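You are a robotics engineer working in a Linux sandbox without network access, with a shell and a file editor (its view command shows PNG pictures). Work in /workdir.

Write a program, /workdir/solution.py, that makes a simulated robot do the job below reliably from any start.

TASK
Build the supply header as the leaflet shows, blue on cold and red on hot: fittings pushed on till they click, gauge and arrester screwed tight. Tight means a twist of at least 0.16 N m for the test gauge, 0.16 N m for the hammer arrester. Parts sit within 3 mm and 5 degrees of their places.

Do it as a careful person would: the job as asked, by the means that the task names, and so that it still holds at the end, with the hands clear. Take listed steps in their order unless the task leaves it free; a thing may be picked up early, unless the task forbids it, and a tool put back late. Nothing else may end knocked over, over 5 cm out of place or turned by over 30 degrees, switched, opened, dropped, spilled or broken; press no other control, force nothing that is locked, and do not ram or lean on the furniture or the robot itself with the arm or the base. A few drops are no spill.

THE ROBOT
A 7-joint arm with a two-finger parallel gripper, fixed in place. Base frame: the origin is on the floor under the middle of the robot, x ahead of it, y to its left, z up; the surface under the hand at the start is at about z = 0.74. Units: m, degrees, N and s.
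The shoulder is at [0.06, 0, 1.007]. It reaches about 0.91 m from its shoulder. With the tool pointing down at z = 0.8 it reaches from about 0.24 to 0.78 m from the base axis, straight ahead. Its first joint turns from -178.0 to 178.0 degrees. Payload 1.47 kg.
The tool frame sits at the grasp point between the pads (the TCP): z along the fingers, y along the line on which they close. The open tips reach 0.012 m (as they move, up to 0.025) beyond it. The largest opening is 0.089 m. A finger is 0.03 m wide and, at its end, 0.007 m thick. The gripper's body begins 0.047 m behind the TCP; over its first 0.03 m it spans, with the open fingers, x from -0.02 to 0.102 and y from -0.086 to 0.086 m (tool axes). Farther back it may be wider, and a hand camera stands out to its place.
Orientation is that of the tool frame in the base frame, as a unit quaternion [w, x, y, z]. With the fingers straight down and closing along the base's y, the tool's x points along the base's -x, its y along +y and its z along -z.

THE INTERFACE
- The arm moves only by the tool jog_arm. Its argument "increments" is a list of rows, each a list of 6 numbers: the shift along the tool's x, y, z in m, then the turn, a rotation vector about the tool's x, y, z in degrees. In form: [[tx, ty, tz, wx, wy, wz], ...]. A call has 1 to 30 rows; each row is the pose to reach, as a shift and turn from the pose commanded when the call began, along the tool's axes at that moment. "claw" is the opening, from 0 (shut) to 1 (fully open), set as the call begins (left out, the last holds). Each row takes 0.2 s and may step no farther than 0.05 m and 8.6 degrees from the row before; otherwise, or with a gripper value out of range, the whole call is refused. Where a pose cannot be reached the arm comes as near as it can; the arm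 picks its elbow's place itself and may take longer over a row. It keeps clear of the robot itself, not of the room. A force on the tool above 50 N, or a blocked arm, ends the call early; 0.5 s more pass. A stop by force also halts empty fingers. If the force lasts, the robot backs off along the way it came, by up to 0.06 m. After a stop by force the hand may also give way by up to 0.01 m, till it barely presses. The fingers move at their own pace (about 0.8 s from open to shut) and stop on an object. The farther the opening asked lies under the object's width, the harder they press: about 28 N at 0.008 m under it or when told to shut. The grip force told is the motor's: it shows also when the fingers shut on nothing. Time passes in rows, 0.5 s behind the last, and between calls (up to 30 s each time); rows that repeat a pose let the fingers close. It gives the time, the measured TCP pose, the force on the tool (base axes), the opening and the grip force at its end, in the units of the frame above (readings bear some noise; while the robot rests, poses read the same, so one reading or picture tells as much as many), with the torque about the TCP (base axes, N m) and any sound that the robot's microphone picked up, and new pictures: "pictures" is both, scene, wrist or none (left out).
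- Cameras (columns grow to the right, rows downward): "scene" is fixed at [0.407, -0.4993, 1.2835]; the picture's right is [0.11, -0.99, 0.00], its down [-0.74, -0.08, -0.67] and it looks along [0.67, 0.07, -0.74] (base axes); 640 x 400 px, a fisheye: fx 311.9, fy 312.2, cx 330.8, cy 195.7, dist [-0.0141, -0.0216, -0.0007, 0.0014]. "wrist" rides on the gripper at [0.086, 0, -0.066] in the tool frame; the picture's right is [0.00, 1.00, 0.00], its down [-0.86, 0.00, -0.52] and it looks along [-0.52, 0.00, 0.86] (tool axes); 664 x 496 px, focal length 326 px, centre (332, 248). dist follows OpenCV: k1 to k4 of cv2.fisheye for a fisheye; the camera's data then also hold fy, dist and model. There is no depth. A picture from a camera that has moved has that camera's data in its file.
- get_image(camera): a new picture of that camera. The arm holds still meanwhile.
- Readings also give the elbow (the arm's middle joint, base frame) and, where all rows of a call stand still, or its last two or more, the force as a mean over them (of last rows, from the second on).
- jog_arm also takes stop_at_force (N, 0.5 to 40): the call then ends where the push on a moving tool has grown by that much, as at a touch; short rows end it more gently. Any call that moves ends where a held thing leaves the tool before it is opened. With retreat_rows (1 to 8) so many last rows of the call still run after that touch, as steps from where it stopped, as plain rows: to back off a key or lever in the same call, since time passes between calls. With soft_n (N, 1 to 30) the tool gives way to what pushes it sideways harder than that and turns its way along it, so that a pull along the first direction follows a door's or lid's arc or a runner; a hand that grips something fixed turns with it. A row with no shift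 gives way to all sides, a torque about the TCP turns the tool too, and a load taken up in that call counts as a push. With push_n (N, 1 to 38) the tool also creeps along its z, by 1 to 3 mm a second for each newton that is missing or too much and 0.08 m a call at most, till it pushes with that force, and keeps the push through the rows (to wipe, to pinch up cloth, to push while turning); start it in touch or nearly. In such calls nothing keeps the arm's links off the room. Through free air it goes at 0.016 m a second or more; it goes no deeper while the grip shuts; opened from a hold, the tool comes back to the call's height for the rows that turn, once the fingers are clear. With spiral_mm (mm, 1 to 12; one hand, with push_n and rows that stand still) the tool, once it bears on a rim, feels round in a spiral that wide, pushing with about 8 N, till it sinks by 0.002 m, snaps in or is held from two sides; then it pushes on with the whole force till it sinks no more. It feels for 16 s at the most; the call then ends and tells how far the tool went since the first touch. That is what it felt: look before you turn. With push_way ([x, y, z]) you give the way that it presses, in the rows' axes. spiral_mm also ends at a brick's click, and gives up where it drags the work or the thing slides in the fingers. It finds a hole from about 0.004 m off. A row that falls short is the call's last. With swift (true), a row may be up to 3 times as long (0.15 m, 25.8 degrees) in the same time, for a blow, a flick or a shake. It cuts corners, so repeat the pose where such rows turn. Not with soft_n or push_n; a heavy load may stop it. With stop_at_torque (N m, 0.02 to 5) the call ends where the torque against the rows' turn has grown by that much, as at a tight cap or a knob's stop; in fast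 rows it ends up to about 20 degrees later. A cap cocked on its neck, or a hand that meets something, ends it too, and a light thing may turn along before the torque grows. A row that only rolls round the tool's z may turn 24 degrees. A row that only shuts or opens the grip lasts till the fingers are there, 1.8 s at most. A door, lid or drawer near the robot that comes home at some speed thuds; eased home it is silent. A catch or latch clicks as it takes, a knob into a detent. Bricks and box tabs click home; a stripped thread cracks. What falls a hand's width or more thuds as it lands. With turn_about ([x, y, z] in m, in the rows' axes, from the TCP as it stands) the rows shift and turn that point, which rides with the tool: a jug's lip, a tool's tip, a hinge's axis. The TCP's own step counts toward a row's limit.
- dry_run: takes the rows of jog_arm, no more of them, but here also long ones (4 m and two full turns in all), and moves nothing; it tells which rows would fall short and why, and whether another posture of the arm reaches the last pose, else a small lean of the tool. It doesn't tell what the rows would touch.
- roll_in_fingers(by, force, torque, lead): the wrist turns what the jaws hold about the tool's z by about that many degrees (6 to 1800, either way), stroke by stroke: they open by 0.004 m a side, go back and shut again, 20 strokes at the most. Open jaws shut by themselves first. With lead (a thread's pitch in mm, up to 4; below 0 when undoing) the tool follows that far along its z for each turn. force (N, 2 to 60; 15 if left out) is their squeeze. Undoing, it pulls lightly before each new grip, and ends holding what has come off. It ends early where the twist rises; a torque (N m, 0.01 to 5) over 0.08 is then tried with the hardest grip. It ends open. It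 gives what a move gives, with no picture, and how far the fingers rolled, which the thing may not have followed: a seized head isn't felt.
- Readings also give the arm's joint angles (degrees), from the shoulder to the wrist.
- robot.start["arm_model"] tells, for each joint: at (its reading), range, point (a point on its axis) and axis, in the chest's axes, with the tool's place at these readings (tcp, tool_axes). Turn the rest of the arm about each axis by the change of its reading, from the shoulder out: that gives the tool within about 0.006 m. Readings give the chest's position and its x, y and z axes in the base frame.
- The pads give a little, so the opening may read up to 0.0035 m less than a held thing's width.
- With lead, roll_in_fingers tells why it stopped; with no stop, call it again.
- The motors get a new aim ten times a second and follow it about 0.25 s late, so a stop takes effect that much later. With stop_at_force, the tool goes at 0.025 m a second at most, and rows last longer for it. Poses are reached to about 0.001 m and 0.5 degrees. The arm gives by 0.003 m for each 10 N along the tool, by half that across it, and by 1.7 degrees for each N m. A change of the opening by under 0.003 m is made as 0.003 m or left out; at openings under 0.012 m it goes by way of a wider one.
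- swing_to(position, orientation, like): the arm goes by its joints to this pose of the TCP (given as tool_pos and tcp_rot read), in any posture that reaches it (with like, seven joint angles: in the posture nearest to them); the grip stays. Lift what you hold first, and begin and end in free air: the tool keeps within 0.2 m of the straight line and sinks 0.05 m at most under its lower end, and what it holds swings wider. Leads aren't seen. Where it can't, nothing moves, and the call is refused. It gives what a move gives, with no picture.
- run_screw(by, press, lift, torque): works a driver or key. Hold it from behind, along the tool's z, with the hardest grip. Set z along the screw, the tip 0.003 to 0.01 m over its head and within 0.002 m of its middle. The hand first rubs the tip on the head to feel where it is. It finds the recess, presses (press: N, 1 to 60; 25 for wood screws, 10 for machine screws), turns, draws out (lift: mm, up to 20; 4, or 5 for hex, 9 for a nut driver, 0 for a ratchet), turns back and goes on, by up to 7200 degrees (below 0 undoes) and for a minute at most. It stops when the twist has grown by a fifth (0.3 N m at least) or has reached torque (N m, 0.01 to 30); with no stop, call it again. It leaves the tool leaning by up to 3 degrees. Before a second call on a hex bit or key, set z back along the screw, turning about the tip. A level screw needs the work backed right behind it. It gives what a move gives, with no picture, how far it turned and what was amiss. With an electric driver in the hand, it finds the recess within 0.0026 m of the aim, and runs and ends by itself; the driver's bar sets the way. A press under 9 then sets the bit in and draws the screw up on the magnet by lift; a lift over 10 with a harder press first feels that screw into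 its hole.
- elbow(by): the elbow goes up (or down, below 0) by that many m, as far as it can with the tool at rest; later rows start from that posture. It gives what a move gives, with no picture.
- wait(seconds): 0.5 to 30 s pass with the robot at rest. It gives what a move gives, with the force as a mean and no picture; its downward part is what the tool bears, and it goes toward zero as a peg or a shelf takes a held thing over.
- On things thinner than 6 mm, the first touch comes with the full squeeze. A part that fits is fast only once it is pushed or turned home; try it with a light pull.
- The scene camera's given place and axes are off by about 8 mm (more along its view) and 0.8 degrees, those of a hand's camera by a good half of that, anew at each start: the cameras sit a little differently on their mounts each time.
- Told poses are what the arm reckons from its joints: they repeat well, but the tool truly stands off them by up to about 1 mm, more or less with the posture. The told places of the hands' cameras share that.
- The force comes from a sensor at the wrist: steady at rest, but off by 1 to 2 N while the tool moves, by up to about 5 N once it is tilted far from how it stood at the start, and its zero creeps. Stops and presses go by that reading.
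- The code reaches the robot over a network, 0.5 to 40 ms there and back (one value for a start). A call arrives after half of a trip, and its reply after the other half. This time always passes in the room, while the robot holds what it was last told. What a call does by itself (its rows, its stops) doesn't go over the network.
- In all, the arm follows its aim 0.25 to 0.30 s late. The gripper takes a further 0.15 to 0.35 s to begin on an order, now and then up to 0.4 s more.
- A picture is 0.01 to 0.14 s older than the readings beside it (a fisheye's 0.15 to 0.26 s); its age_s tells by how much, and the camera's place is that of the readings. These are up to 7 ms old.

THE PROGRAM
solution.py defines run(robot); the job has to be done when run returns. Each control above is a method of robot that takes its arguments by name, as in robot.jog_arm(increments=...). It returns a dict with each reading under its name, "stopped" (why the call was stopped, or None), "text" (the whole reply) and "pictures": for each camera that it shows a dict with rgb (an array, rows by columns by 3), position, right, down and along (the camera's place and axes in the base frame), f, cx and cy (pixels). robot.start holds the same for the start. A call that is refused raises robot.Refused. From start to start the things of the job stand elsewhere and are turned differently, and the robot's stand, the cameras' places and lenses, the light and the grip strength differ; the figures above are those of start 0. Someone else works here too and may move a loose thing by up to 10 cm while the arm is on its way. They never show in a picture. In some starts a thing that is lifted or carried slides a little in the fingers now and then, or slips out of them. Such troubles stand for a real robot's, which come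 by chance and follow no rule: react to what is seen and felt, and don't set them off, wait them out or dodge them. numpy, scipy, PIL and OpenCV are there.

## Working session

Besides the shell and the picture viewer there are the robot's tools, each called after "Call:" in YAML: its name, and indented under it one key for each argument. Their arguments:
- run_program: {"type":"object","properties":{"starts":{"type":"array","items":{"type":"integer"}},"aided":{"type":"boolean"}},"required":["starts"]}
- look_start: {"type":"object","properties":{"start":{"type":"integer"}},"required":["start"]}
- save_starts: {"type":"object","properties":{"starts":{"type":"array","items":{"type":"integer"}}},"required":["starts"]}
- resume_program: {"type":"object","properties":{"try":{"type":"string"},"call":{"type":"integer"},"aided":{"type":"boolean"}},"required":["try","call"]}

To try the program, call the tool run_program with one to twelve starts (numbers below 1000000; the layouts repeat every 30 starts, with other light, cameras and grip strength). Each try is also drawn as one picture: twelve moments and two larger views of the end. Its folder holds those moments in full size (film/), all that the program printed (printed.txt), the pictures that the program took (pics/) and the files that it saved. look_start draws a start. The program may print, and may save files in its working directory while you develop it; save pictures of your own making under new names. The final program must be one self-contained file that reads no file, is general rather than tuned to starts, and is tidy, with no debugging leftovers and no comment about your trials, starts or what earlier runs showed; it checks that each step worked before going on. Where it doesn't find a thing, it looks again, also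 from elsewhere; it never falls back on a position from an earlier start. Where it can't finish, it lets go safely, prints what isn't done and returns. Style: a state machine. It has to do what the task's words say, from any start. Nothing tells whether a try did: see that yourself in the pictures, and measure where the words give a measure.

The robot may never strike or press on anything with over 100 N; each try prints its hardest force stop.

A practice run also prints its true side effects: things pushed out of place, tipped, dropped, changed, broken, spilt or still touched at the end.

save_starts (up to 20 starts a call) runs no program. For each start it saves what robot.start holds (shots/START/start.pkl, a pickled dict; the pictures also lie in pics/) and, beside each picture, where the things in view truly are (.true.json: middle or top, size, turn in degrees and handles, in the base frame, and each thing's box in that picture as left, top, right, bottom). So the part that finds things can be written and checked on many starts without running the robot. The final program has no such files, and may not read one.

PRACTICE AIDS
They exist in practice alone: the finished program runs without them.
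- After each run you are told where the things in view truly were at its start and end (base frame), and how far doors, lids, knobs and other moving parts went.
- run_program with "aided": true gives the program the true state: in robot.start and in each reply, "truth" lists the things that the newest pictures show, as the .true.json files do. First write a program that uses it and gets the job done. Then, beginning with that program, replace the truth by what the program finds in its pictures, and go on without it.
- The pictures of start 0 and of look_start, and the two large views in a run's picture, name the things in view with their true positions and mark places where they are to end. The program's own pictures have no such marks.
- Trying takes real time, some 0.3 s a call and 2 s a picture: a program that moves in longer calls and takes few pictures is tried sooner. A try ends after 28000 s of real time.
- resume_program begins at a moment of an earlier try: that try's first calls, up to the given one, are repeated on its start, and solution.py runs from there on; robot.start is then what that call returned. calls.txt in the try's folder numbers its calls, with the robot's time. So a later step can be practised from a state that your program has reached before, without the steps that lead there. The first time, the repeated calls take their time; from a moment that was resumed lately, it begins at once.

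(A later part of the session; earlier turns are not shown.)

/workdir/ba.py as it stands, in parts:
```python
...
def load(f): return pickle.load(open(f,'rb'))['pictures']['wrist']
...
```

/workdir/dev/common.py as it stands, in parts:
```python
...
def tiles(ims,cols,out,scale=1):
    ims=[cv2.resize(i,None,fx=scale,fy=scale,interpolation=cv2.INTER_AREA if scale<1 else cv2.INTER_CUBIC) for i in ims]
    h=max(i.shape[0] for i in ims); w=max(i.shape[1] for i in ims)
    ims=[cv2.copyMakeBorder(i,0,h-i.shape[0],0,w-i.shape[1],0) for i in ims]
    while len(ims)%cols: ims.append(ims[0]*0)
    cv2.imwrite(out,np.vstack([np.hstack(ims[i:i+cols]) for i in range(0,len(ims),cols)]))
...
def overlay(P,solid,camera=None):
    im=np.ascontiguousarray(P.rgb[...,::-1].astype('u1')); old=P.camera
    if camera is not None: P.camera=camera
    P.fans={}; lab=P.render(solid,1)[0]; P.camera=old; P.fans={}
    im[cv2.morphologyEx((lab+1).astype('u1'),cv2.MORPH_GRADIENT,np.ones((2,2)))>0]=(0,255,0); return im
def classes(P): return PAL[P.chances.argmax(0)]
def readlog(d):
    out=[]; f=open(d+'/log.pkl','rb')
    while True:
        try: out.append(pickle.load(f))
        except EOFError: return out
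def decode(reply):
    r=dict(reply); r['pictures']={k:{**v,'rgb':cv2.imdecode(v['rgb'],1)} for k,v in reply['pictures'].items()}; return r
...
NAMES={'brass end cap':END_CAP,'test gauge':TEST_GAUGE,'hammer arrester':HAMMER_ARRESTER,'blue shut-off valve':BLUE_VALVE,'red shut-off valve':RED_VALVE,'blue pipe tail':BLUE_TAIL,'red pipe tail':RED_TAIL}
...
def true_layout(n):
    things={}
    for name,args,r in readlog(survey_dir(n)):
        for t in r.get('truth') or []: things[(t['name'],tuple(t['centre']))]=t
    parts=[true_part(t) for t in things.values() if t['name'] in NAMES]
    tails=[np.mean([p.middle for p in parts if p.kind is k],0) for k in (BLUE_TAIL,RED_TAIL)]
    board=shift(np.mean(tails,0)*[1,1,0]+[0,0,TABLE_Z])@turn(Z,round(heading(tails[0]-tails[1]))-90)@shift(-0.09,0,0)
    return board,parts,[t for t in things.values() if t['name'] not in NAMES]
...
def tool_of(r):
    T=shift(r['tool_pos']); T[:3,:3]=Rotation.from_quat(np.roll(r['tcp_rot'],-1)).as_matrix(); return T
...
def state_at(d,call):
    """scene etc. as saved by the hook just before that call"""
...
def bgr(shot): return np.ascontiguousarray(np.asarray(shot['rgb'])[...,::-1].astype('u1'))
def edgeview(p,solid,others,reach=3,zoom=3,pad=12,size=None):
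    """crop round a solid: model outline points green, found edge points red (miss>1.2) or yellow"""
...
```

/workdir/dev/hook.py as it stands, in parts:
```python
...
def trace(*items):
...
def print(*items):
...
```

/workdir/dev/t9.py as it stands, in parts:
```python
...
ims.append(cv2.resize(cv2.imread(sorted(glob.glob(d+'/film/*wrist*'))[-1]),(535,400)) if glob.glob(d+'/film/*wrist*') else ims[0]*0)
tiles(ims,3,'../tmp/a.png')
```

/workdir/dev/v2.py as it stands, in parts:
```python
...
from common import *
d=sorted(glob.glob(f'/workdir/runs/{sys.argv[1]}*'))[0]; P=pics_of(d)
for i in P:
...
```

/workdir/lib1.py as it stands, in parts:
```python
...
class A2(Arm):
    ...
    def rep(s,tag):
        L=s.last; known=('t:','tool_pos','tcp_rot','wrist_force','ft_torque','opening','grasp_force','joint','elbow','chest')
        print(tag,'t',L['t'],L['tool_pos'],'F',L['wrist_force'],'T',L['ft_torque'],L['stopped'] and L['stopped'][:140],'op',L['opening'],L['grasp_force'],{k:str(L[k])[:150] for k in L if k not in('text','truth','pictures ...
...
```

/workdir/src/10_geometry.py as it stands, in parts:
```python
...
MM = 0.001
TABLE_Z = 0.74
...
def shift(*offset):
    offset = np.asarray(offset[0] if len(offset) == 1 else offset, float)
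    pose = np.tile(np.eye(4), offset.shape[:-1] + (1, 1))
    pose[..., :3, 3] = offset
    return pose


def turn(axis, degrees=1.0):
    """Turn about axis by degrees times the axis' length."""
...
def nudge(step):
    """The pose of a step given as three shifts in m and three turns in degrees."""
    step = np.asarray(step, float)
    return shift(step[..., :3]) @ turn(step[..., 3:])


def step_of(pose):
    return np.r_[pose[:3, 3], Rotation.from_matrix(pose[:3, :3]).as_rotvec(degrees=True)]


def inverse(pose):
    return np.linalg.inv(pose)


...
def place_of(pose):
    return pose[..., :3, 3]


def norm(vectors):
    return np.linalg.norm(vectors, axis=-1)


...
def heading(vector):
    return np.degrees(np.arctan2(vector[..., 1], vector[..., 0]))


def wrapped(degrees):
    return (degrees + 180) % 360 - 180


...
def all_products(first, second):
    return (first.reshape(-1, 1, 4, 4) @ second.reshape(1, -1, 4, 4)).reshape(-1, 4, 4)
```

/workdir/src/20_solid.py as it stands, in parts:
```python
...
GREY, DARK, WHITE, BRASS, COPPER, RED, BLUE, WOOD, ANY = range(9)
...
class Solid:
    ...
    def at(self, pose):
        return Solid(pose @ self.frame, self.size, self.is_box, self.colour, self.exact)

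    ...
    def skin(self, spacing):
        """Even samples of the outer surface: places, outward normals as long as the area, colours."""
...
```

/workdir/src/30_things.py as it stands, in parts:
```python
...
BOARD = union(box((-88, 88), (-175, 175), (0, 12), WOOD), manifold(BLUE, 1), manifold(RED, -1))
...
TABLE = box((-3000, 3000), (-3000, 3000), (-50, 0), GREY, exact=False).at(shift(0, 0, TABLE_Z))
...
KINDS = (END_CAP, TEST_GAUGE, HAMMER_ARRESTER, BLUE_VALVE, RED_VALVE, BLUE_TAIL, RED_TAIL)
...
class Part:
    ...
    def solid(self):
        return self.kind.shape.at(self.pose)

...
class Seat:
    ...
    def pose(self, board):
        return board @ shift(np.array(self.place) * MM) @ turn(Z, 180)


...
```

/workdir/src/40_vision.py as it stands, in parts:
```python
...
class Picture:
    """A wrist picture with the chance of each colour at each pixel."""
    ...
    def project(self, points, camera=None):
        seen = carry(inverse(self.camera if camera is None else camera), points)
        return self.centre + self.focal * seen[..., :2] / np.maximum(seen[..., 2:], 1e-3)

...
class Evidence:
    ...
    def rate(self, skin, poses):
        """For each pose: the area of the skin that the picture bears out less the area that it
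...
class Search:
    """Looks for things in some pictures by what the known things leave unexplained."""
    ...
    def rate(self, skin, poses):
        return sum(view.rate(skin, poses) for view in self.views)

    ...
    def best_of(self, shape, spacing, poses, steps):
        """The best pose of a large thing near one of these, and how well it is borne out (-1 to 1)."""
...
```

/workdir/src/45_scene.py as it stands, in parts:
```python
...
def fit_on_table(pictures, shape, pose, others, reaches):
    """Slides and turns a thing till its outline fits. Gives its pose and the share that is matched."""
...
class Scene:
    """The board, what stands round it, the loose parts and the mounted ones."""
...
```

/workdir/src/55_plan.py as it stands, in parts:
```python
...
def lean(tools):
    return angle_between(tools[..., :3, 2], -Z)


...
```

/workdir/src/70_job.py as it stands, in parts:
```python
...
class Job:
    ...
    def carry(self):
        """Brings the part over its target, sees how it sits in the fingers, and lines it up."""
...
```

```bash
cd /workdir/dev; export OMP_NUM_THREADS=1 OPENBLAS_NUM_THREADS=1; cat > calls.py <<'E'
# calls.py run a b : the calls in short
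from common import *
d=sorted(glob.glob(f'/workdir/runs/{sys.argv[1]}'))[0]; L=readlog(d)
for i in range(int(sys.argv[2]),min(len(L),int(sys.argv[3])+1)):
    n,a,r=L[i]; inc=np.array(a.get('increments',[[0]*6])); o={k:v for k,v in a.items() if k not in('increments','push_way','camera')}
    if not isinstance(r,dict): print(i,n,'REFUSED',r); continue
    if 'tool_pos' not in r: print(i,n); continue
    print(i,n[:4],len(inc),(inc[-1]*[1000,1000,1000,1,1,1]).round().astype(int).tolist(),o or '','t%.0f'%r['t'],r['tool_pos'],'F',r['wrist_force'],'op',r['opening'],str(r['stopped'])[:60] if r['stopped'] else '',r.get('heard') or '',np.round(r['joint angles']).astype(int).tolist() if len(sys.argv)>4 else '')
E
python calls.py 019_start5 68 71 j; python calls.py 019_start5 85 88 j;  python calls.py 019_start5 102 107 j;  python calls.py 019_start5 47 53; python calls.py 019_start28 1 8 j; tail -5 ../runs/019_start4/trace.txt; grep -n "free way" -B8 ../runs/019_start4/trace.txt | head -24 | cut -c1-150;  grep -n "free way" -B6 -A3 ../runs/019_start28/trace.txt | head -24| cut -c1-150
```

```text
68 get_image
69 jog_ 3 [24, 1, 2, 0, -15, 0]  t110 [0.4537, 0.0936, 0.8339] F [0.2, 0.1, -0.7] op 0.0408   [-10, 22, 21, 113, 1, 75, 17]
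70 jog_ 18 [-1, 0, 70, 0, 0, 0] {'stop_at_force': 7} t113 [0.4344, 0.0963, 0.8026] F [-0.9, -0.4, 1.3] op 0.0408 stopped in row 12: the force on the tool changed by as much   [-10, 22, 21, 119, 1, 69, 18]
71 wait 1 [0, 0, 0, 0, 0, 0] {'seconds': 2} t116 [0.4344, 0.096, 0.8028] F [-1.8, -1.4, 1.3] op 0.0408   [-10, 22, 21, 118, 1, 69, 17]
85 get_image
86 jog_ 3 [22, -1, 3, 0, -15, 0]  t136 [0.4526, 0.0944, 0.8364] F [0.3, 0.4, 0.0] op 0.0408   [-21, 24, 33, 112, -4, 76, 21]
87 jog_ 18 [0, 0, 70, 0, 0, 0] {'stop_at_force': 7} t138 [0.4333, 0.0966, 0.8026] F [-0.2, 0.3, -0.5] op 0.0408 stopped in row 12: the force on the tool changed by as much   [-21, 24, 33, 119, -4, 69, 21]
88 wait 1 [0, 0, 0, 0, 0, 0] {'seconds': 2} t141 [0.4336, 0.0964, 0.8033] F [-0.6, 0.1, 0.5] op 0.0408   [-21, 24, 33, 118, -4, 69, 21]
102 get_image
103 jog_ 3 [22, -1, 3, 0, -15, 0]  t161 [0.4523, 0.0949, 0.8338] F [-0.2, 0.5, 0.3] op 0.0408   [-32, 28, 46, 113, -10, 76, 26]
104 jog_ 18 [0, 1, 70, 0, 0, 0] {'stop_at_force': 7} t165 [0.4176, 0.0976, 0.7738] F [0.2, 0.2, -0.1] op 0.0408   [-32, 30, 44, 122, -12, 65, 27]
105 jog_ 1 [0, -1, 0, 0, 0, 0]  t166 [0.4175, 0.0984, 0.7728] F [0.2, 0.2, -0.1] op 0.0408   [-31, 30, 44, 122, -12, 65, 28]
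106 jog_ 1 [0, 0, -1, 0, 0, 0]  t167 [0.4187, 0.0973, 0.774] F [0.1, 0.2, -0.3] op 0.0408   [-31, 30, 44, 122, -12, 65, 27]
107 jog_ 1 [0, 0, 0, 0, 0, 0] {'claw': 0.0} t168 [0.4189, 0.0972, 0.7742] F [0.3, 0.2, 0.7] op 0.0286   [-31, 30, 44, 122, -12, 65, 27]
47 get_image
48 jog_ 1 [-1, 0, -1, 0, 0, 0]  t78 [0.786, 0.3387, 0.8254] F [-0.2, -0.2, 0.3] op 0.0377   
49 jog_ 18 [0, -1, 70, 0, 0, 0] {'stop_at_force': 7} t82 [0.8341, 0.3487, 0.7759] F [-0.2, -0.5, 0.6] op 0.0377   
50 jog_ 1 [0, -1, 0, 0, 0, 0]  t82 [0.8336, 0.3514, 0.7754] F [-0.5, 0.0, 0.5] op 0.0377   
51 jog_ 1 [0, 2, 0, 0, 0, 1]  t83 [0.8337, 0.3491, 0.775] F [-0.5, -0.5, 0.3] op 0.0377   
52 jog_ 1 [0, 0, 0, 0, 0, 0] {'claw': 0.0} t85 [0.8343, 0.3489, 0.7752] F [-0.2, -0.5, 0.3] op 0.0   
53 wait 1 [0, 0, 0, 0, 0, 0] {'seconds': 2} t87 [0.8343, 0.3489, 0.7752] F [-0.3, -0.4, 0.4] op 0.0   
1 swin 1 [0, 0, 0, 0, 0, 0] {'position': [0.6200000000000001, 0.0, 1.08], 'orientation': [5.900534750414267e-17, 0.9636304532086231, -1.6363631093678696e-17, 0.2672383760782569], 'like': [1.3183984312974363e-15, -6.255012255443849, 8.152941044141704e-16, 117.42153518295731, -1.3103051585583446e-14, 37.833477072486524, 0.0]} t4 [0.62, -0.0003, 1.08] F [-0.1, -0.1, 0.1] op 0.0888   [6, -6, -6, 118, -1, 38, 0]
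2 jog_ 1 [0, 0, 0, 0, 0, 0]  t4 [0.6198, -0.0, 1.0799] F [0.0, 0.1, 0.1] op 0.0888   [6, -6, -5, 118, -1, 38, 1]
3 jog_ 1 [0, 0, 0, 0, 0, 0]  t5 [0.6199, -0.0001, 1.0798] F [-0.2, 0.0, 0.2] op 0.0888   [6, -6, -6, 117, -1, 38, 1]
4 jog_ 1 [0, 0, 0, 0, 0, 0]  t6 [0.6201, 0.0001, 1.0802] F [-0.1, 0.1, 0.1] op 0.0888   [6, -6, -6, 118, -1, 38, 0]
5 get_image
6 wait 1 [0, 0, 0, 0, 0, 0] {'seconds': 2} t9 [0.6201, 0.0002, 1.08] F [0.0, -0.1, 0.2] op 0.0888   [6, -6, -6, 118, -1, 38, 0]
7 swin 1 [0, 0, 0, 0, 0, 0] {'position': [0.6200000000000001, 0.0, 1.08], 'orientation': [5.900534750414267e-17, 0.9636304532086231, -1.6363631093678696e-17, 0.2672383760782569], 'like': [1.3183984312974363e-15, -6.255012255443849, 8.152941044141704e-16, 117.42153518295731, -1.3103051585583446e-14, 37.833477072486524, 0.0]} t10 [0.6201, 0.0002, 1.08] F [0.0, 0.1, -0.2] op 0.0888   [6, -6, -6, 118, -1, 38, 0]
8 jog_ 3 [-5, -80, -3, 4, 0, -7]  t11 [0.6139, 0.0795, 1.0802] F [0.1, -0.2, 0.3] op 0.0888   [10, -6, -1, 118, -1, 38, 1]
[561] top -0.2mm 10.00 [-1.2, -0.3, 0.4]
[562] ## there is no free way
[570] top -0.3mm 10.00 [-1.5, -0.2, 0.2]
[571] ## there is no free way
[574] ## not mounted: blue valve, blue valve, red valve, red valve, blue tail, blue tail, red tail, red tail, end cap, end cap, end cap, end cap
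58-[310] fits 0.57 0.54 [-0.2, 0.4, 0.8, 0.2, -0.0] [-0.8, 0.4, 3.8, 10.1, 5.0]
59-[314] down [-0.6, 0.2, -0.1] [-1.1, -0.5, 0.5]
60-[323] see blue valve 0.80 [0.7, 0.6, -0.4, -0.1, 0.0, -0.2] mount 12.0mm
61-[328] grip 40.0mm 40.0mm 30.08 [-1.0, -0.2, -0.1]
62-[336] fits 0.60 0.60 [0.7, -0.3, 1.2, 0.4, 1.1] [0.3, -0.5, 1.6, 1.0, -3.1]
63-[340] touch 17.3mm [-2.3, -0.6, -0.5]
64-[341] ease 7.2mm [-0.8, -0.5, -1.4]
65-[342] ease -0.2mm [-3.2, -1.2, 12.9]
66:[344] ## there is no free way
67-[352] top 0.8mm 10.00 [-1.0, -0.4, 1.2]
68-[353] push [-3.5, -1.8, 17.0] 0
69-[354] push [-6.9, -2.4, 27.8] 1
70:[355] ## there is no free way
71-[363] top -0.4mm 10.00 [-0.9, -0.3, 0.6]
72:[364] ## there is no free way
73-[372] top -0.4mm 10.00 [-1.2, -0.3, 0.7]
74:[373] ## there is no free way
75-[381] top -0.2mm 10.00 [-1.3, 0.1, 0.6]
76:[382] ## there is no free way
77-[390] top -0.2mm 10.00 [-1.2, 0.0, 0.6]
78:[391] ## there is no free way
79-[399] top -0.3mm 10.00 [-1.4, -0.2, 0.9]
80:[400] ## there is no free way
81-[408] top -0.4mm 10.00 [-1.1, 0.1, 0.5]
77-[291] ## the part has left the fingers
78-[301] around 0 [('blue valve', array([ 0.537, -0.102,  0.753]), 90)]
79-[307] see blue valve 0.72 [1.1, 1.0, -0.6, 1.2, -0.0, 2.1] shift 12.0mm
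80-[310] grip 40.3mm 40.0mm 30.21 [0.3, -0.2, 0.6]
81-[318] fits 0.52 0.55 [-0.4, 0.7, 1.9, 2.2, 0.8] [-0.8, 0.6, 4.0, 7.5, 2.6]
82-[322] down [0.1, 0.5, 1.0] [0.2, -0.5, 1.1]
83:[325] ## there is no free way
84-[337] around 0 []
85-[343] see blue valve 0.75 [0.5, 2.8, 0.0, 0.0, -0.0, 1.4] mount 12.0mm
86-[348] grip 25.9mm 26.0mm 0.41 [0.2, -0.7, 0.2]
```

```bash
cd /workdir/dev; export OMP_NUM_THREADS=1 OPENBLAS_NUM_THREADS=1; cat > drops.py <<'E'
from common import *
for d in sorted(glob.glob(f'/workdir/runs/{sys.argv[1]}*')):
    L=readlog(d); last=None; picks=0; t0=0
    for i,(n,a,r) in enumerate(L):
        if not isinstance(r,dict) or 'tool_pos' not in r: continue
        if a.get('claw')==0 and r['opening']>0.01: picks+=1; g=r
        if (last and 'claw' not in a and n=='jog_arm' and last['grasp_force']>15 and last['opening']>0.008 and r['opening']<0.008) or 'left the tool' in str(r['stopped']):
            st=state_at(d,i); k=st.move.part.kind.name
            nxt=next((x[2] for x in L[i:] if isinstance(x[2],dict) and x[0]=='get_image' and x[2].get('truth')),None)
            tr=[(t['centre'],t['tilt']) for t in nxt['truth'] if NAMES.get(t['name']) is st.move.part.kind] if nxt else []
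            tr=min(tr,key=lambda t:norm(np.subtract(t[0],r['tool_pos'])[:2]),default=None)
            print(d[-7:],i,'pick',picks,k,'dt %.1f'%(r['t']-g['t']),'from',np.round(g['tool_pos'],3),'at',np.round(r['tool_pos'],3),'lean %.0f'%lean(tool_of(r)),str(r['stopped'])[:18],r['opening'],r.get('heard'),L[i+1][2].get('heard'),tr)
        last=r
    print(d[-7:],'picks',picks,'grip',g['grasp_force'])
E
python drops.py 019
```

```text
_start0 163 pick 5 end cap dt 2.9 from [ 0.743 -0.294  0.777] at [ 0.708 -0.213  0.898] lean 15 stopped in row 5:  0.0 None None ([0.711, -0.241, 0.758], 57)
_start0 1053 pick 37 blue valve dt 8.3 from [0.649 0.006 0.845] at [ 0.438 -0.331  0.894] lean 0 stopped in row 13: 0.0 thud None ([0.425, -0.33, 0.751], 90)
_start0 1103 pick 39 blue valve dt 1.4 from [0.389 0.37  0.782] at [0.389 0.37  0.807] lean 0 stopped in row 4:  0.0 None None ([0.421, 0.379, 0.761], 59)
_start0 picks 46 grip 28.0
start10 355 pick 11 blue valve dt 2.0 from [0.35  0.411 0.782] at [0.359 0.41  0.811] lean 0 stopped in row 1:  0.0 None None ([0.32, 0.357, 0.76], 90)
start10 403 pick 12 blue valve dt 1.3 from [0.569 0.321 0.771] at [0.569 0.321 0.797] lean 15 stopped in row 4:  0.0 None None ([0.566, 0.31, 0.751], 90)
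start10 527 pick 15 blue valve dt 1.5 from [0.464 0.373 0.772] at [0.464 0.374 0.797] lean 30 stopped in row 4:  0.03 None None ([0.46, 0.371, 0.751], 90)
start10 832 pick 24 blue valve dt 11.0 from [0.65  0.205 0.846] at [ 0.45  -0.312  0.822] lean 0 stopped in row 4:  0.0 thud None ([0.578, -0.261, 0.751], 90)
start10 922 pick 25 blue valve dt 2.7 from [ 0.576 -0.258  0.772] at [ 0.578 -0.26   0.908] lean 30 stopped in row 4:  0.0057 None None ([0.658, -0.334, 0.751], 90)
start10 999 pick 26 blue valve dt 4.3 from [ 0.653 -0.328  0.772] at [ 0.535 -0.326  0.892] lean 20 stopped in row 3:  0.0 thud None ([0.665, -0.397, 0.751], 90)
start10 picks 26 grip 27.9
start11 picks 56 grip 27.7
start12 picks 54 grip 28.1
start19 picks 53 grip 27.5
_start2 672 pick 23 blue valve dt 9.8 from [0.65  0.105 0.845] at [0.391 0.19  0.811] lean 0 stopped in row 11: 0.0 None None ([0.334, 0.1, 0.751], 90)
_start2 997 pick 35 blue valve dt 1.6 from [0.55  0.27  0.782] at [0.55  0.271 0.807] lean 0 stopped in row 4:  0.0 None None ([0.519, 0.226, 0.751], 90)
_start2 picks 43 grip 28.5
start26 923 pick 32 blue valve dt 3.3 from [0.57  0.291 0.782] at [0.575 0.282 0.887] lean 0 stopped in row 1:  0.0 thud None ([0.459, 0.25, 0.76], 90)
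start26 picks 36 grip 28.1
start28 85 pick 2 hammer arrester dt 2.4 from [ 0.767 -0.028  0.776] at [ 0.767 -0.028  0.828] lean 30 stopped in row 2:  0.0 None None ([0.764, -0.038, 0.754], 90)
start28 291 pick 9 blue valve dt 12.1 from [0.729 0.258 0.772] at [ 0.56 -0.11  0.8 ] lean 15 stopped in row 1:  0.0 None None ([0.539, -0.096, 0.751], 90)
start28 899 pick 31 blue valve dt 9.0 from [0.651 0.305 0.846] at [0.486 0.453 0.944] lean 0 stopped in row 8:  0.0 thud None ([0.547, 0.457, 0.751], 90)
start28 1125 pick 40 blue valve dt 9.4 from [0.651 0.304 0.846] at [0.423 0.309 0.824] lean 0 stopped in row 10: 0.0 None None ([0.473, 0.319, 0.771], 0)
start28 picks 47 grip 28.5
_start4 picks 11 grip 28.1
_start5 picks 51 grip 28.4
_start7 picks 53 grip 27.9
_start8 picks 52 grip 28.2
```

```bash
cd /workdir/dev; export OMP_NUM_THREADS=1 OPENBLAS_NUM_THREADS=1; cat >> common.py <<'E'
def states_of(d):
    class U(pickle.Unpickler):
        def persistent_load(self,name): return [k for k in KINDS if k.name==name][0]
        def find_class(self,mod,name): return getattr(S,name) if hasattr(S,name) and not mod.startswith('numpy') else super().find_class(mod,name)
    f=open(d+'/states.pkl','rb'); out={}
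    while True:
        try: c,st=U(f).load()
        except EOFError: return out
        out[c]=types.SimpleNamespace(**st)
def snaps_of(d,L=None):
    """call -> (lazy shot, tool, opening, truth)"""
    L=L or readlog(d); out={}; last=L[0][2]
    for i,(name,args,r) in enumerate(L):
        if isinstance(r,dict):
            if 'tool_pos' in r: last=r
            if 'wrist' in r['pictures'] and i: out[i]=(lambda r=r:decode(r)['pictures']['wrist'],tool_of(last),last['opening'],r.get('truth'))
    return out
def picture_at(sn,sc): return Picture(sn[0](),sn[1],sn[2],sc.mount,sc.solid())
E
cat > slides.py <<'E'
from common import *
import re,ast
def ev(k,tool,grip,t):
    part=Part(k,tool@inverse(grip)); e=t['centre']-carry(part.pose,np.array([[k.lever/2,0,k.length/2]]))[0]
    yaw=wrapped(t['yaw']-90-heading(part.pose[:3,0])) if k.lever and not part.lies else 0
    return np.r_[e*1000,t['tilt']-part.tilt,yaw]
def held(grip,n):
    pads=shift(0,0,0.012); x,y,z,s,r=np.array(n)*[MM,MM,MM,1,1]
    return inverse(pads@nudge([x,y,z,0,s,0])@inverse(pads)@inverse(grip)@turn(Z,r))
A=[]
for d in sorted(glob.glob(f'/workdir/runs/{sys.argv[1]}*')):
    ST=states_of(d); SN=snaps_of(d); n=0
    for line in open(d+'/trace.txt'):
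        m=re.match(r'\[(\d+)\] fits (\S+) (\S+) (\[.*?\]) (\[.*?\])',line)
        if not m: continue
        i=int(m[1]); st=ST[i]; k=st.move.part.kind; sn=SN[i]; f=lambda s:float(s[:-2])/1000 if s.endswith('mm') else float(s)
        c=Part(k,sn[1]@inverse(st.grip)).middle
        t=min((t for t in sn[3] if NAMES.get(t['name']) is k),key=lambda t:norm(c-t['centre']))
        m1,m2=f(m[2]),f(m[3]); near,far=ast.literal_eval(m[4]),ast.literal_eval(m[5])
        e0,e1,e2=(ev(k,sn[1],g,t) for g in (st.grip,held(st.grip,near),held(st.grip,far))); usefar=m2>max(m1+.1,.35); e=e2 if usefar else e1
        A.append((e0,e1,e2,e)); n+=1
        if norm(e0[:3])>3.2 or abs(e0[3])>3 or norm(e[:3])>2.8 or abs(e[3])>3: print(d[-7:],i,k.name[-7:],'M' if st.move.mounts else 's','l%.0f'%lean(sn[1]),e0.round(1),'near %.2f'%m1,e1.round(1),'FAR' if usefar else 'far','%.2f'%m2,e2.round(1))
print(len(A)); print(np.sqrt(np.mean(np.square(A),0)).round(2)); print(np.median(np.abs(A),0).round(2))
E
python slides.py 019 | sed 's/  */ /g' | cut -c1-150 | tail -70
```

```text
_start0 858 e valve M l0 [ 0.1 -0.9 -0.1 3.7 1.2] near 0.60 [-0.3 -0.6 -0.3 2.6 0.6] far 0.64 [-0.2 -0.5 -0.1 2.1 0.5]
start11 875 e valve s l1 [-2.5 -0.1 -1.2 0.5 -1.3] near 0.64 [-2.8 -0.2 -0.7 0.2 -1.7] far 0.64 [-3. -0.1 -1. -0.1 -1.9]
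start11 1465 e valve s l0 [-2.5 0.1 -0.9 0. 2. ] near 0.54 [-2.6 0.3 -1.1 -0.8 1. ] far 0.58 [-3.4 0.4 -1.7 -2.4 0.6]
_start2 59 rrester s l60 [-5.5 -3.3 -0.5 1.7 0. ] near 0.51 [-0.9 -0.6 1. 0.2 0. ] far 0.54 [-1. -0.7 1.1 -0.3 0. ]
_start2 1183 e valve M l0 [-1.7 0.2 -0.6 3.6 -3.9] near 0.59 [-2. -0.2 -0.8 2.6 -1.3] far 0.62 [-1.9 -0.5 -0.5 2.1 0.8]
start28 114 rrester s l60 [-0.6 0.7 -2. 4.6 0. ] near 0.46 [ 0.4 -1.8 -0.2 3.9 0. ] far 0.46 [ 0.4 -1.7 -0.1 3.9 0. ]
start28 290 e valve s l15 [ -6.7 -1.9 -20.9 6.8 0. ] near 0.66 [ -6.6 -1.1 -19.1 6.3 0. ] far 0.66 [ -6.9 -0.7 -18.5 6.7 0. ]
start28 1203 e valve M l0 [-1.7 0.5 -2.3 3.6 2.2] near 0.51 [-2.3 0.3 -1. 2.6 1.2] far 0.56 [-2.3 0.2 -0.8 2.2 2.5]
498
[[0.99 0.63 1.17 0.68 0.98]
 [0.92 0.55 0.98 0.69 0.69]
 [1.13 0.83 1.1 1.89 1.67]
 [0.92 0.55 0.98 0.69 0.69]]
[[0.63 0.42 0.46 0.27 0.34]
 [0.65 0.37 0.34 0.39 0.4 ]
 [0.8 0.44 0.41 0.46 0.44]
 [0.65 0.37 0.34 0.39 0.4 ]]
```

```bash
cd /workdir/dev; export OMP_NUM_THREADS=1 OPENBLAS_NUM_THREADS=1
python calls.py 019_start28 322 327 j; python - <<'E'
from common import *
d='/workdir/runs/019_start28'; SN=snaps_of(d); ST=states_of(d)
sc=Scene(); p=picture_at(SN[5],sc); 
search = Search([p], TABLE)
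spots = search.spots(COPPER, TABLE_Z + 0.04, 0.02); spots = spots[abs(norm(spots) - 0.6) < 0.3] + TABLE_Z * Z
poses = all_products(shift(spots), turn(Z, np.arange(0, 360, 15.0)) @ shift(0.04, 0, 0))
pose, rating = search.best_of(BOARD, 0.008, poses, [0.01, 0.01, 0, 0, 0, 5]); print(step_of(pose),rating)
pose, match = fit_on_table([p], BOARD, pose, TABLE, (12, 8, 4, 2)); print(step_of(pose),match)
tb=true_layout(28)[0]; print(step_of(tb), search.rate(BOARD.skin(0.008),np.array([pose,tb])))
ims=[overlay(p,BOARD.at(pose))]
d='/workdir/runs/019_start10'; SN=snaps_of(d); ST=states_of(d); st=ST[124]; p=picture_at(SN[124],st.scene)
ims+=[edgeview(p,st.move.part.solid,st.scene.solid(st.move.part),6,size=490)]
tiles(ims,2,'../tmp/a.png')
E
```

```text
322 jog_ 21 [-17, 0, 11, 0, 0, 0] {'stop_at_force': 3} t705 [0.4335, 0.4589, 0.7917] F [0.2, -0.5, 1.1] op 0.0403 stopped in row 11: the force on the tool changed by as much   [-8, 48, 55, 122, -167, 29, 128]
323 jog_ 1 [0, 0, 0, 0, 0, 0] {'claw': 0.5876404494382023} t706 [0.4335, 0.4589, 0.7917] F [0.4, -0.1, 0.7] op 0.052   [-8, 48, 55, 122, -167, 29, 128]
324 jog_ 3 [0, 0, -70, 0, 0, 0]  t708 [0.3996, 0.4104, 0.8292] F [0.7, 0.2, 0.1] op 0.052   [-22, 37, 66, 135, -167, 28, 132]
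325 jog_ 1 [0, 0, 0, 0, 0, 0] {'claw': 0.42696629213483145} t709 [0.3994, 0.4099, 0.8292] F [0.5, -0.3, 0.4] op 0.0381   [-22, 37, 66, 135, -167, 28, 132]
326 wait 1 [0, 0, 0, 0, 0, 0] {'seconds': 2} t712 [0.3994, 0.4099, 0.8292] F [0.6, -0.3, 0.5] op 0.0381   [-22, 37, 66, 135, -167, 28, 132]
327 jog_ 5 [0, 0, -50, 0, 0, 0]  t713 [0.3752, 0.3755, 0.856] F [0.3, -0.5, 0.4] op 0.0381   [-39, 33, 81, 144, -166, 26, 132]
[  0.6112   0.19     0.74     0.       0.     180.    ] 0.5489273056222982
[   0.61      0.1916    0.74     -0.       -0.     -179.9137] 0.8235294117647058
[0.61 0.19 0.74 0.   0.   0.  ] [[0.0311 0.0356]
 [0.0556 0.056 ]]
```

View /workdir/tmp/a.png

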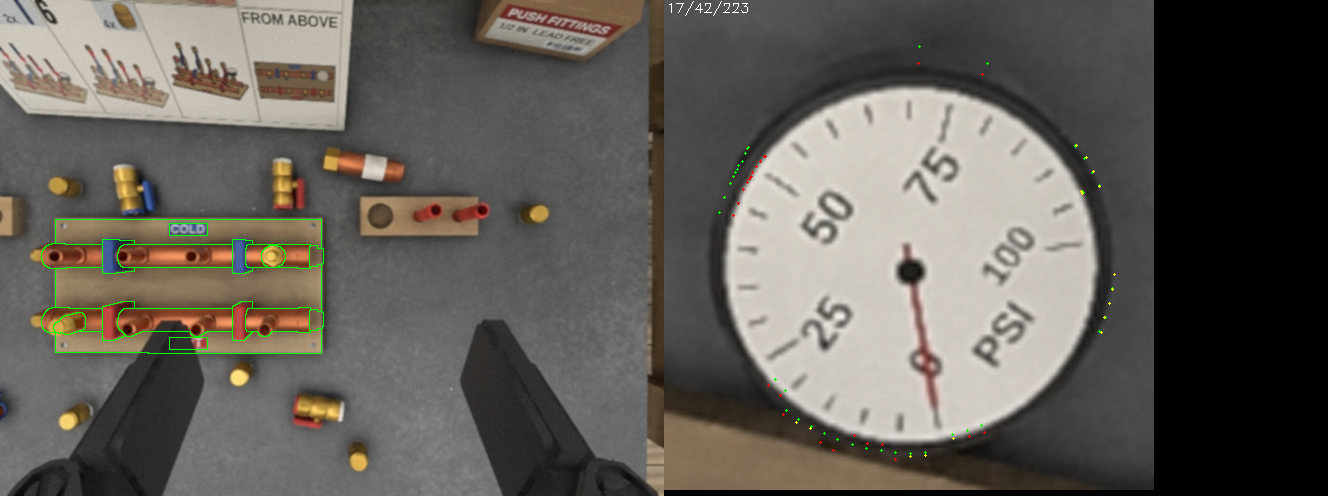

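```bash
cd /workdir/dev; export OMP_NUM_THREADS=1 OPENBLAS_NUM_THREADS=1; grep -h "see test gauge" ../runs/019*/trace.txt | awk '{print $5}' | tr '\n' ' '; echo; for n in 0 10 26; do grep -n "left the\|around\|anew\|gone\|not as\|squarely" ../runs/019_start$n/trace.txt | cut -d: -f2- | sed 's/array//g; s/  */ /g' | cut -c1-130 | head -24; echo; done; python - <<'E'
from common import *
ims=[]
d='/workdir/runs/019_start10'; SN=snaps_of(d); ST=states_of(d); st=ST[124]; p=picture_at(SN[124],st.scene)
ims+=[bgr({'rgb':p.rgb}),classes(p)]
tiles(ims,2,'../tmp/a.png',0.6); ims=[]
for r,a,c in (('0',163,(0.711,-0.241,0.758)),('0',1103,(0.421,0.379,0.761)),('10',355,(0.32,0.357,0.76)),('26',923,(0.459,0.25,0.76))):
    d='/workdir/runs/019_start'+r; SN=snaps_of(d); ST=states_of(d)
    for i in [i for i in SN if i>a][:3]:
        p=picture_at(SN[i],ST[i].scene); u,v=p.project(np.array([c]))[0]; R=int(0.05*p.focal/norm(place_of(p.camera)-c))
        ims.append(cv2.resize(cv2.getRectSubPix(bgr({'rgb':p.rgb}),(2*R,2*R),(float(u),float(v))),(200,200),interpolation=cv2.INTER_CUBIC))
tiles(ims,6,'../tmp/b.png')
a=cv2.imread('../tmp/a.png'); b=cv2.imread('../tmp/b.png'); cv2.imwrite('../tmp/a.png',np.vstack([cv2.copyMakeBorder(a,0,0,0,b.shape[1]-a.shape[1],0),b]))
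E
```

```text
0.22 0.11 0.23 0.36 0.23 0.15 0.20 0.25 0.20 0.58 0.23 0.46 0.20 0.30 0.36 0.20 
[124] anew 0.22
[163] ## the part has left the fingers
[173] around 0 [('end cap', ([ 0.71 , -0.24 , 0.754]), 0)]
[1053] ## the part has left the fingers
[1063] around 0 [('blue valve', ([ 0.419, -0.327, 0.753]), 90)]
[1103] ## the part has left the fingers
[1112] around 0 [('blue valve', ([0.417, 0.374, 0.753]), 90)]

[124] anew 0.13
[160] ## the jaws didn't close squarely on the end cap
[170] around 0 [('end cap', ([0.743, 0.127, 0.754]), 0)]
[355] ## the part has left the fingers
[365] around 1 [('end cap', ([0.316, 0.346, 0.754]), 0)]
[385] around 0 [('blue valve', ([0.308, 0.362, 0.753]), 90)]
[391] ## the blue valve is not as it was
[403] ## the part has left the fingers
[414] around 1 [('blue valve', ([0.56 , 0.311, 0.753]), 90), ('end cap', ([0.32 , 0.369, 0.753]), 90)]
[434] around 1 []
[450] around 1 []
[467] around 1 []
[527] ## stopped in row 4: the held thing left the tool; the commanded pose is now the measured one
[537] around 1 [('blue valve', ([0.466, 0.366, 0.753]), 90), ('end cap', ([0.325, 0.366, 0.753]), 90)]
[557] around 1 [('end cap', ([0.32 , 0.373, 0.753]), 90)]
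[573] around 1 []
[588] around 1 []
[832] ## the part has left the fingers
[842] around 0 [('blue valve', ([ 0.571, -0.265, 0.753]), 90)]
[847] ## the blue valve has gone
[857] around 1 []
[875] around 1 [('end cap', ([0.32 , 0.376, 0.753]), 90)]
[891] around 1 []
[908] around 1 [('end cap', ([0.326, 0.373, 0.754]), 0)]

[104] anew 0.21
[923] ## the part has left the fingers
[933] around 0 [('blue valve', ([0.449, 0.252, 0.753]), 90)]
[938] anew 0.27
[943] ## the jaws didn't close squarely on the blue valve
[954] around 0 [('blue valve', ([0.461, 0.25 , 0.753]), 90)]
[959] anew 0.28
[971] around 0 [('blue valve', ([0.459, 0.249, 0.753]), 90)]
[976] anew 0.26
[981] ## the jaws didn't close squarely on the blue valve
[992] around 0 [('blue valve', ([0.46 , 0.248, 0.753]), 90)]
[997] anew 0.29
[1002] ## the jaws didn't close squarely on the blue valve
[1013] around 0 [('blue valve', ([0.456, 0.249, 0.753]), 90)]
[1018] anew 0.38
[1023] ## the jaws didn't close squarely on the blue valve
[1034] around 0 [('blue valve', ([0.464, 0.246, 0.753]), 90)]
```

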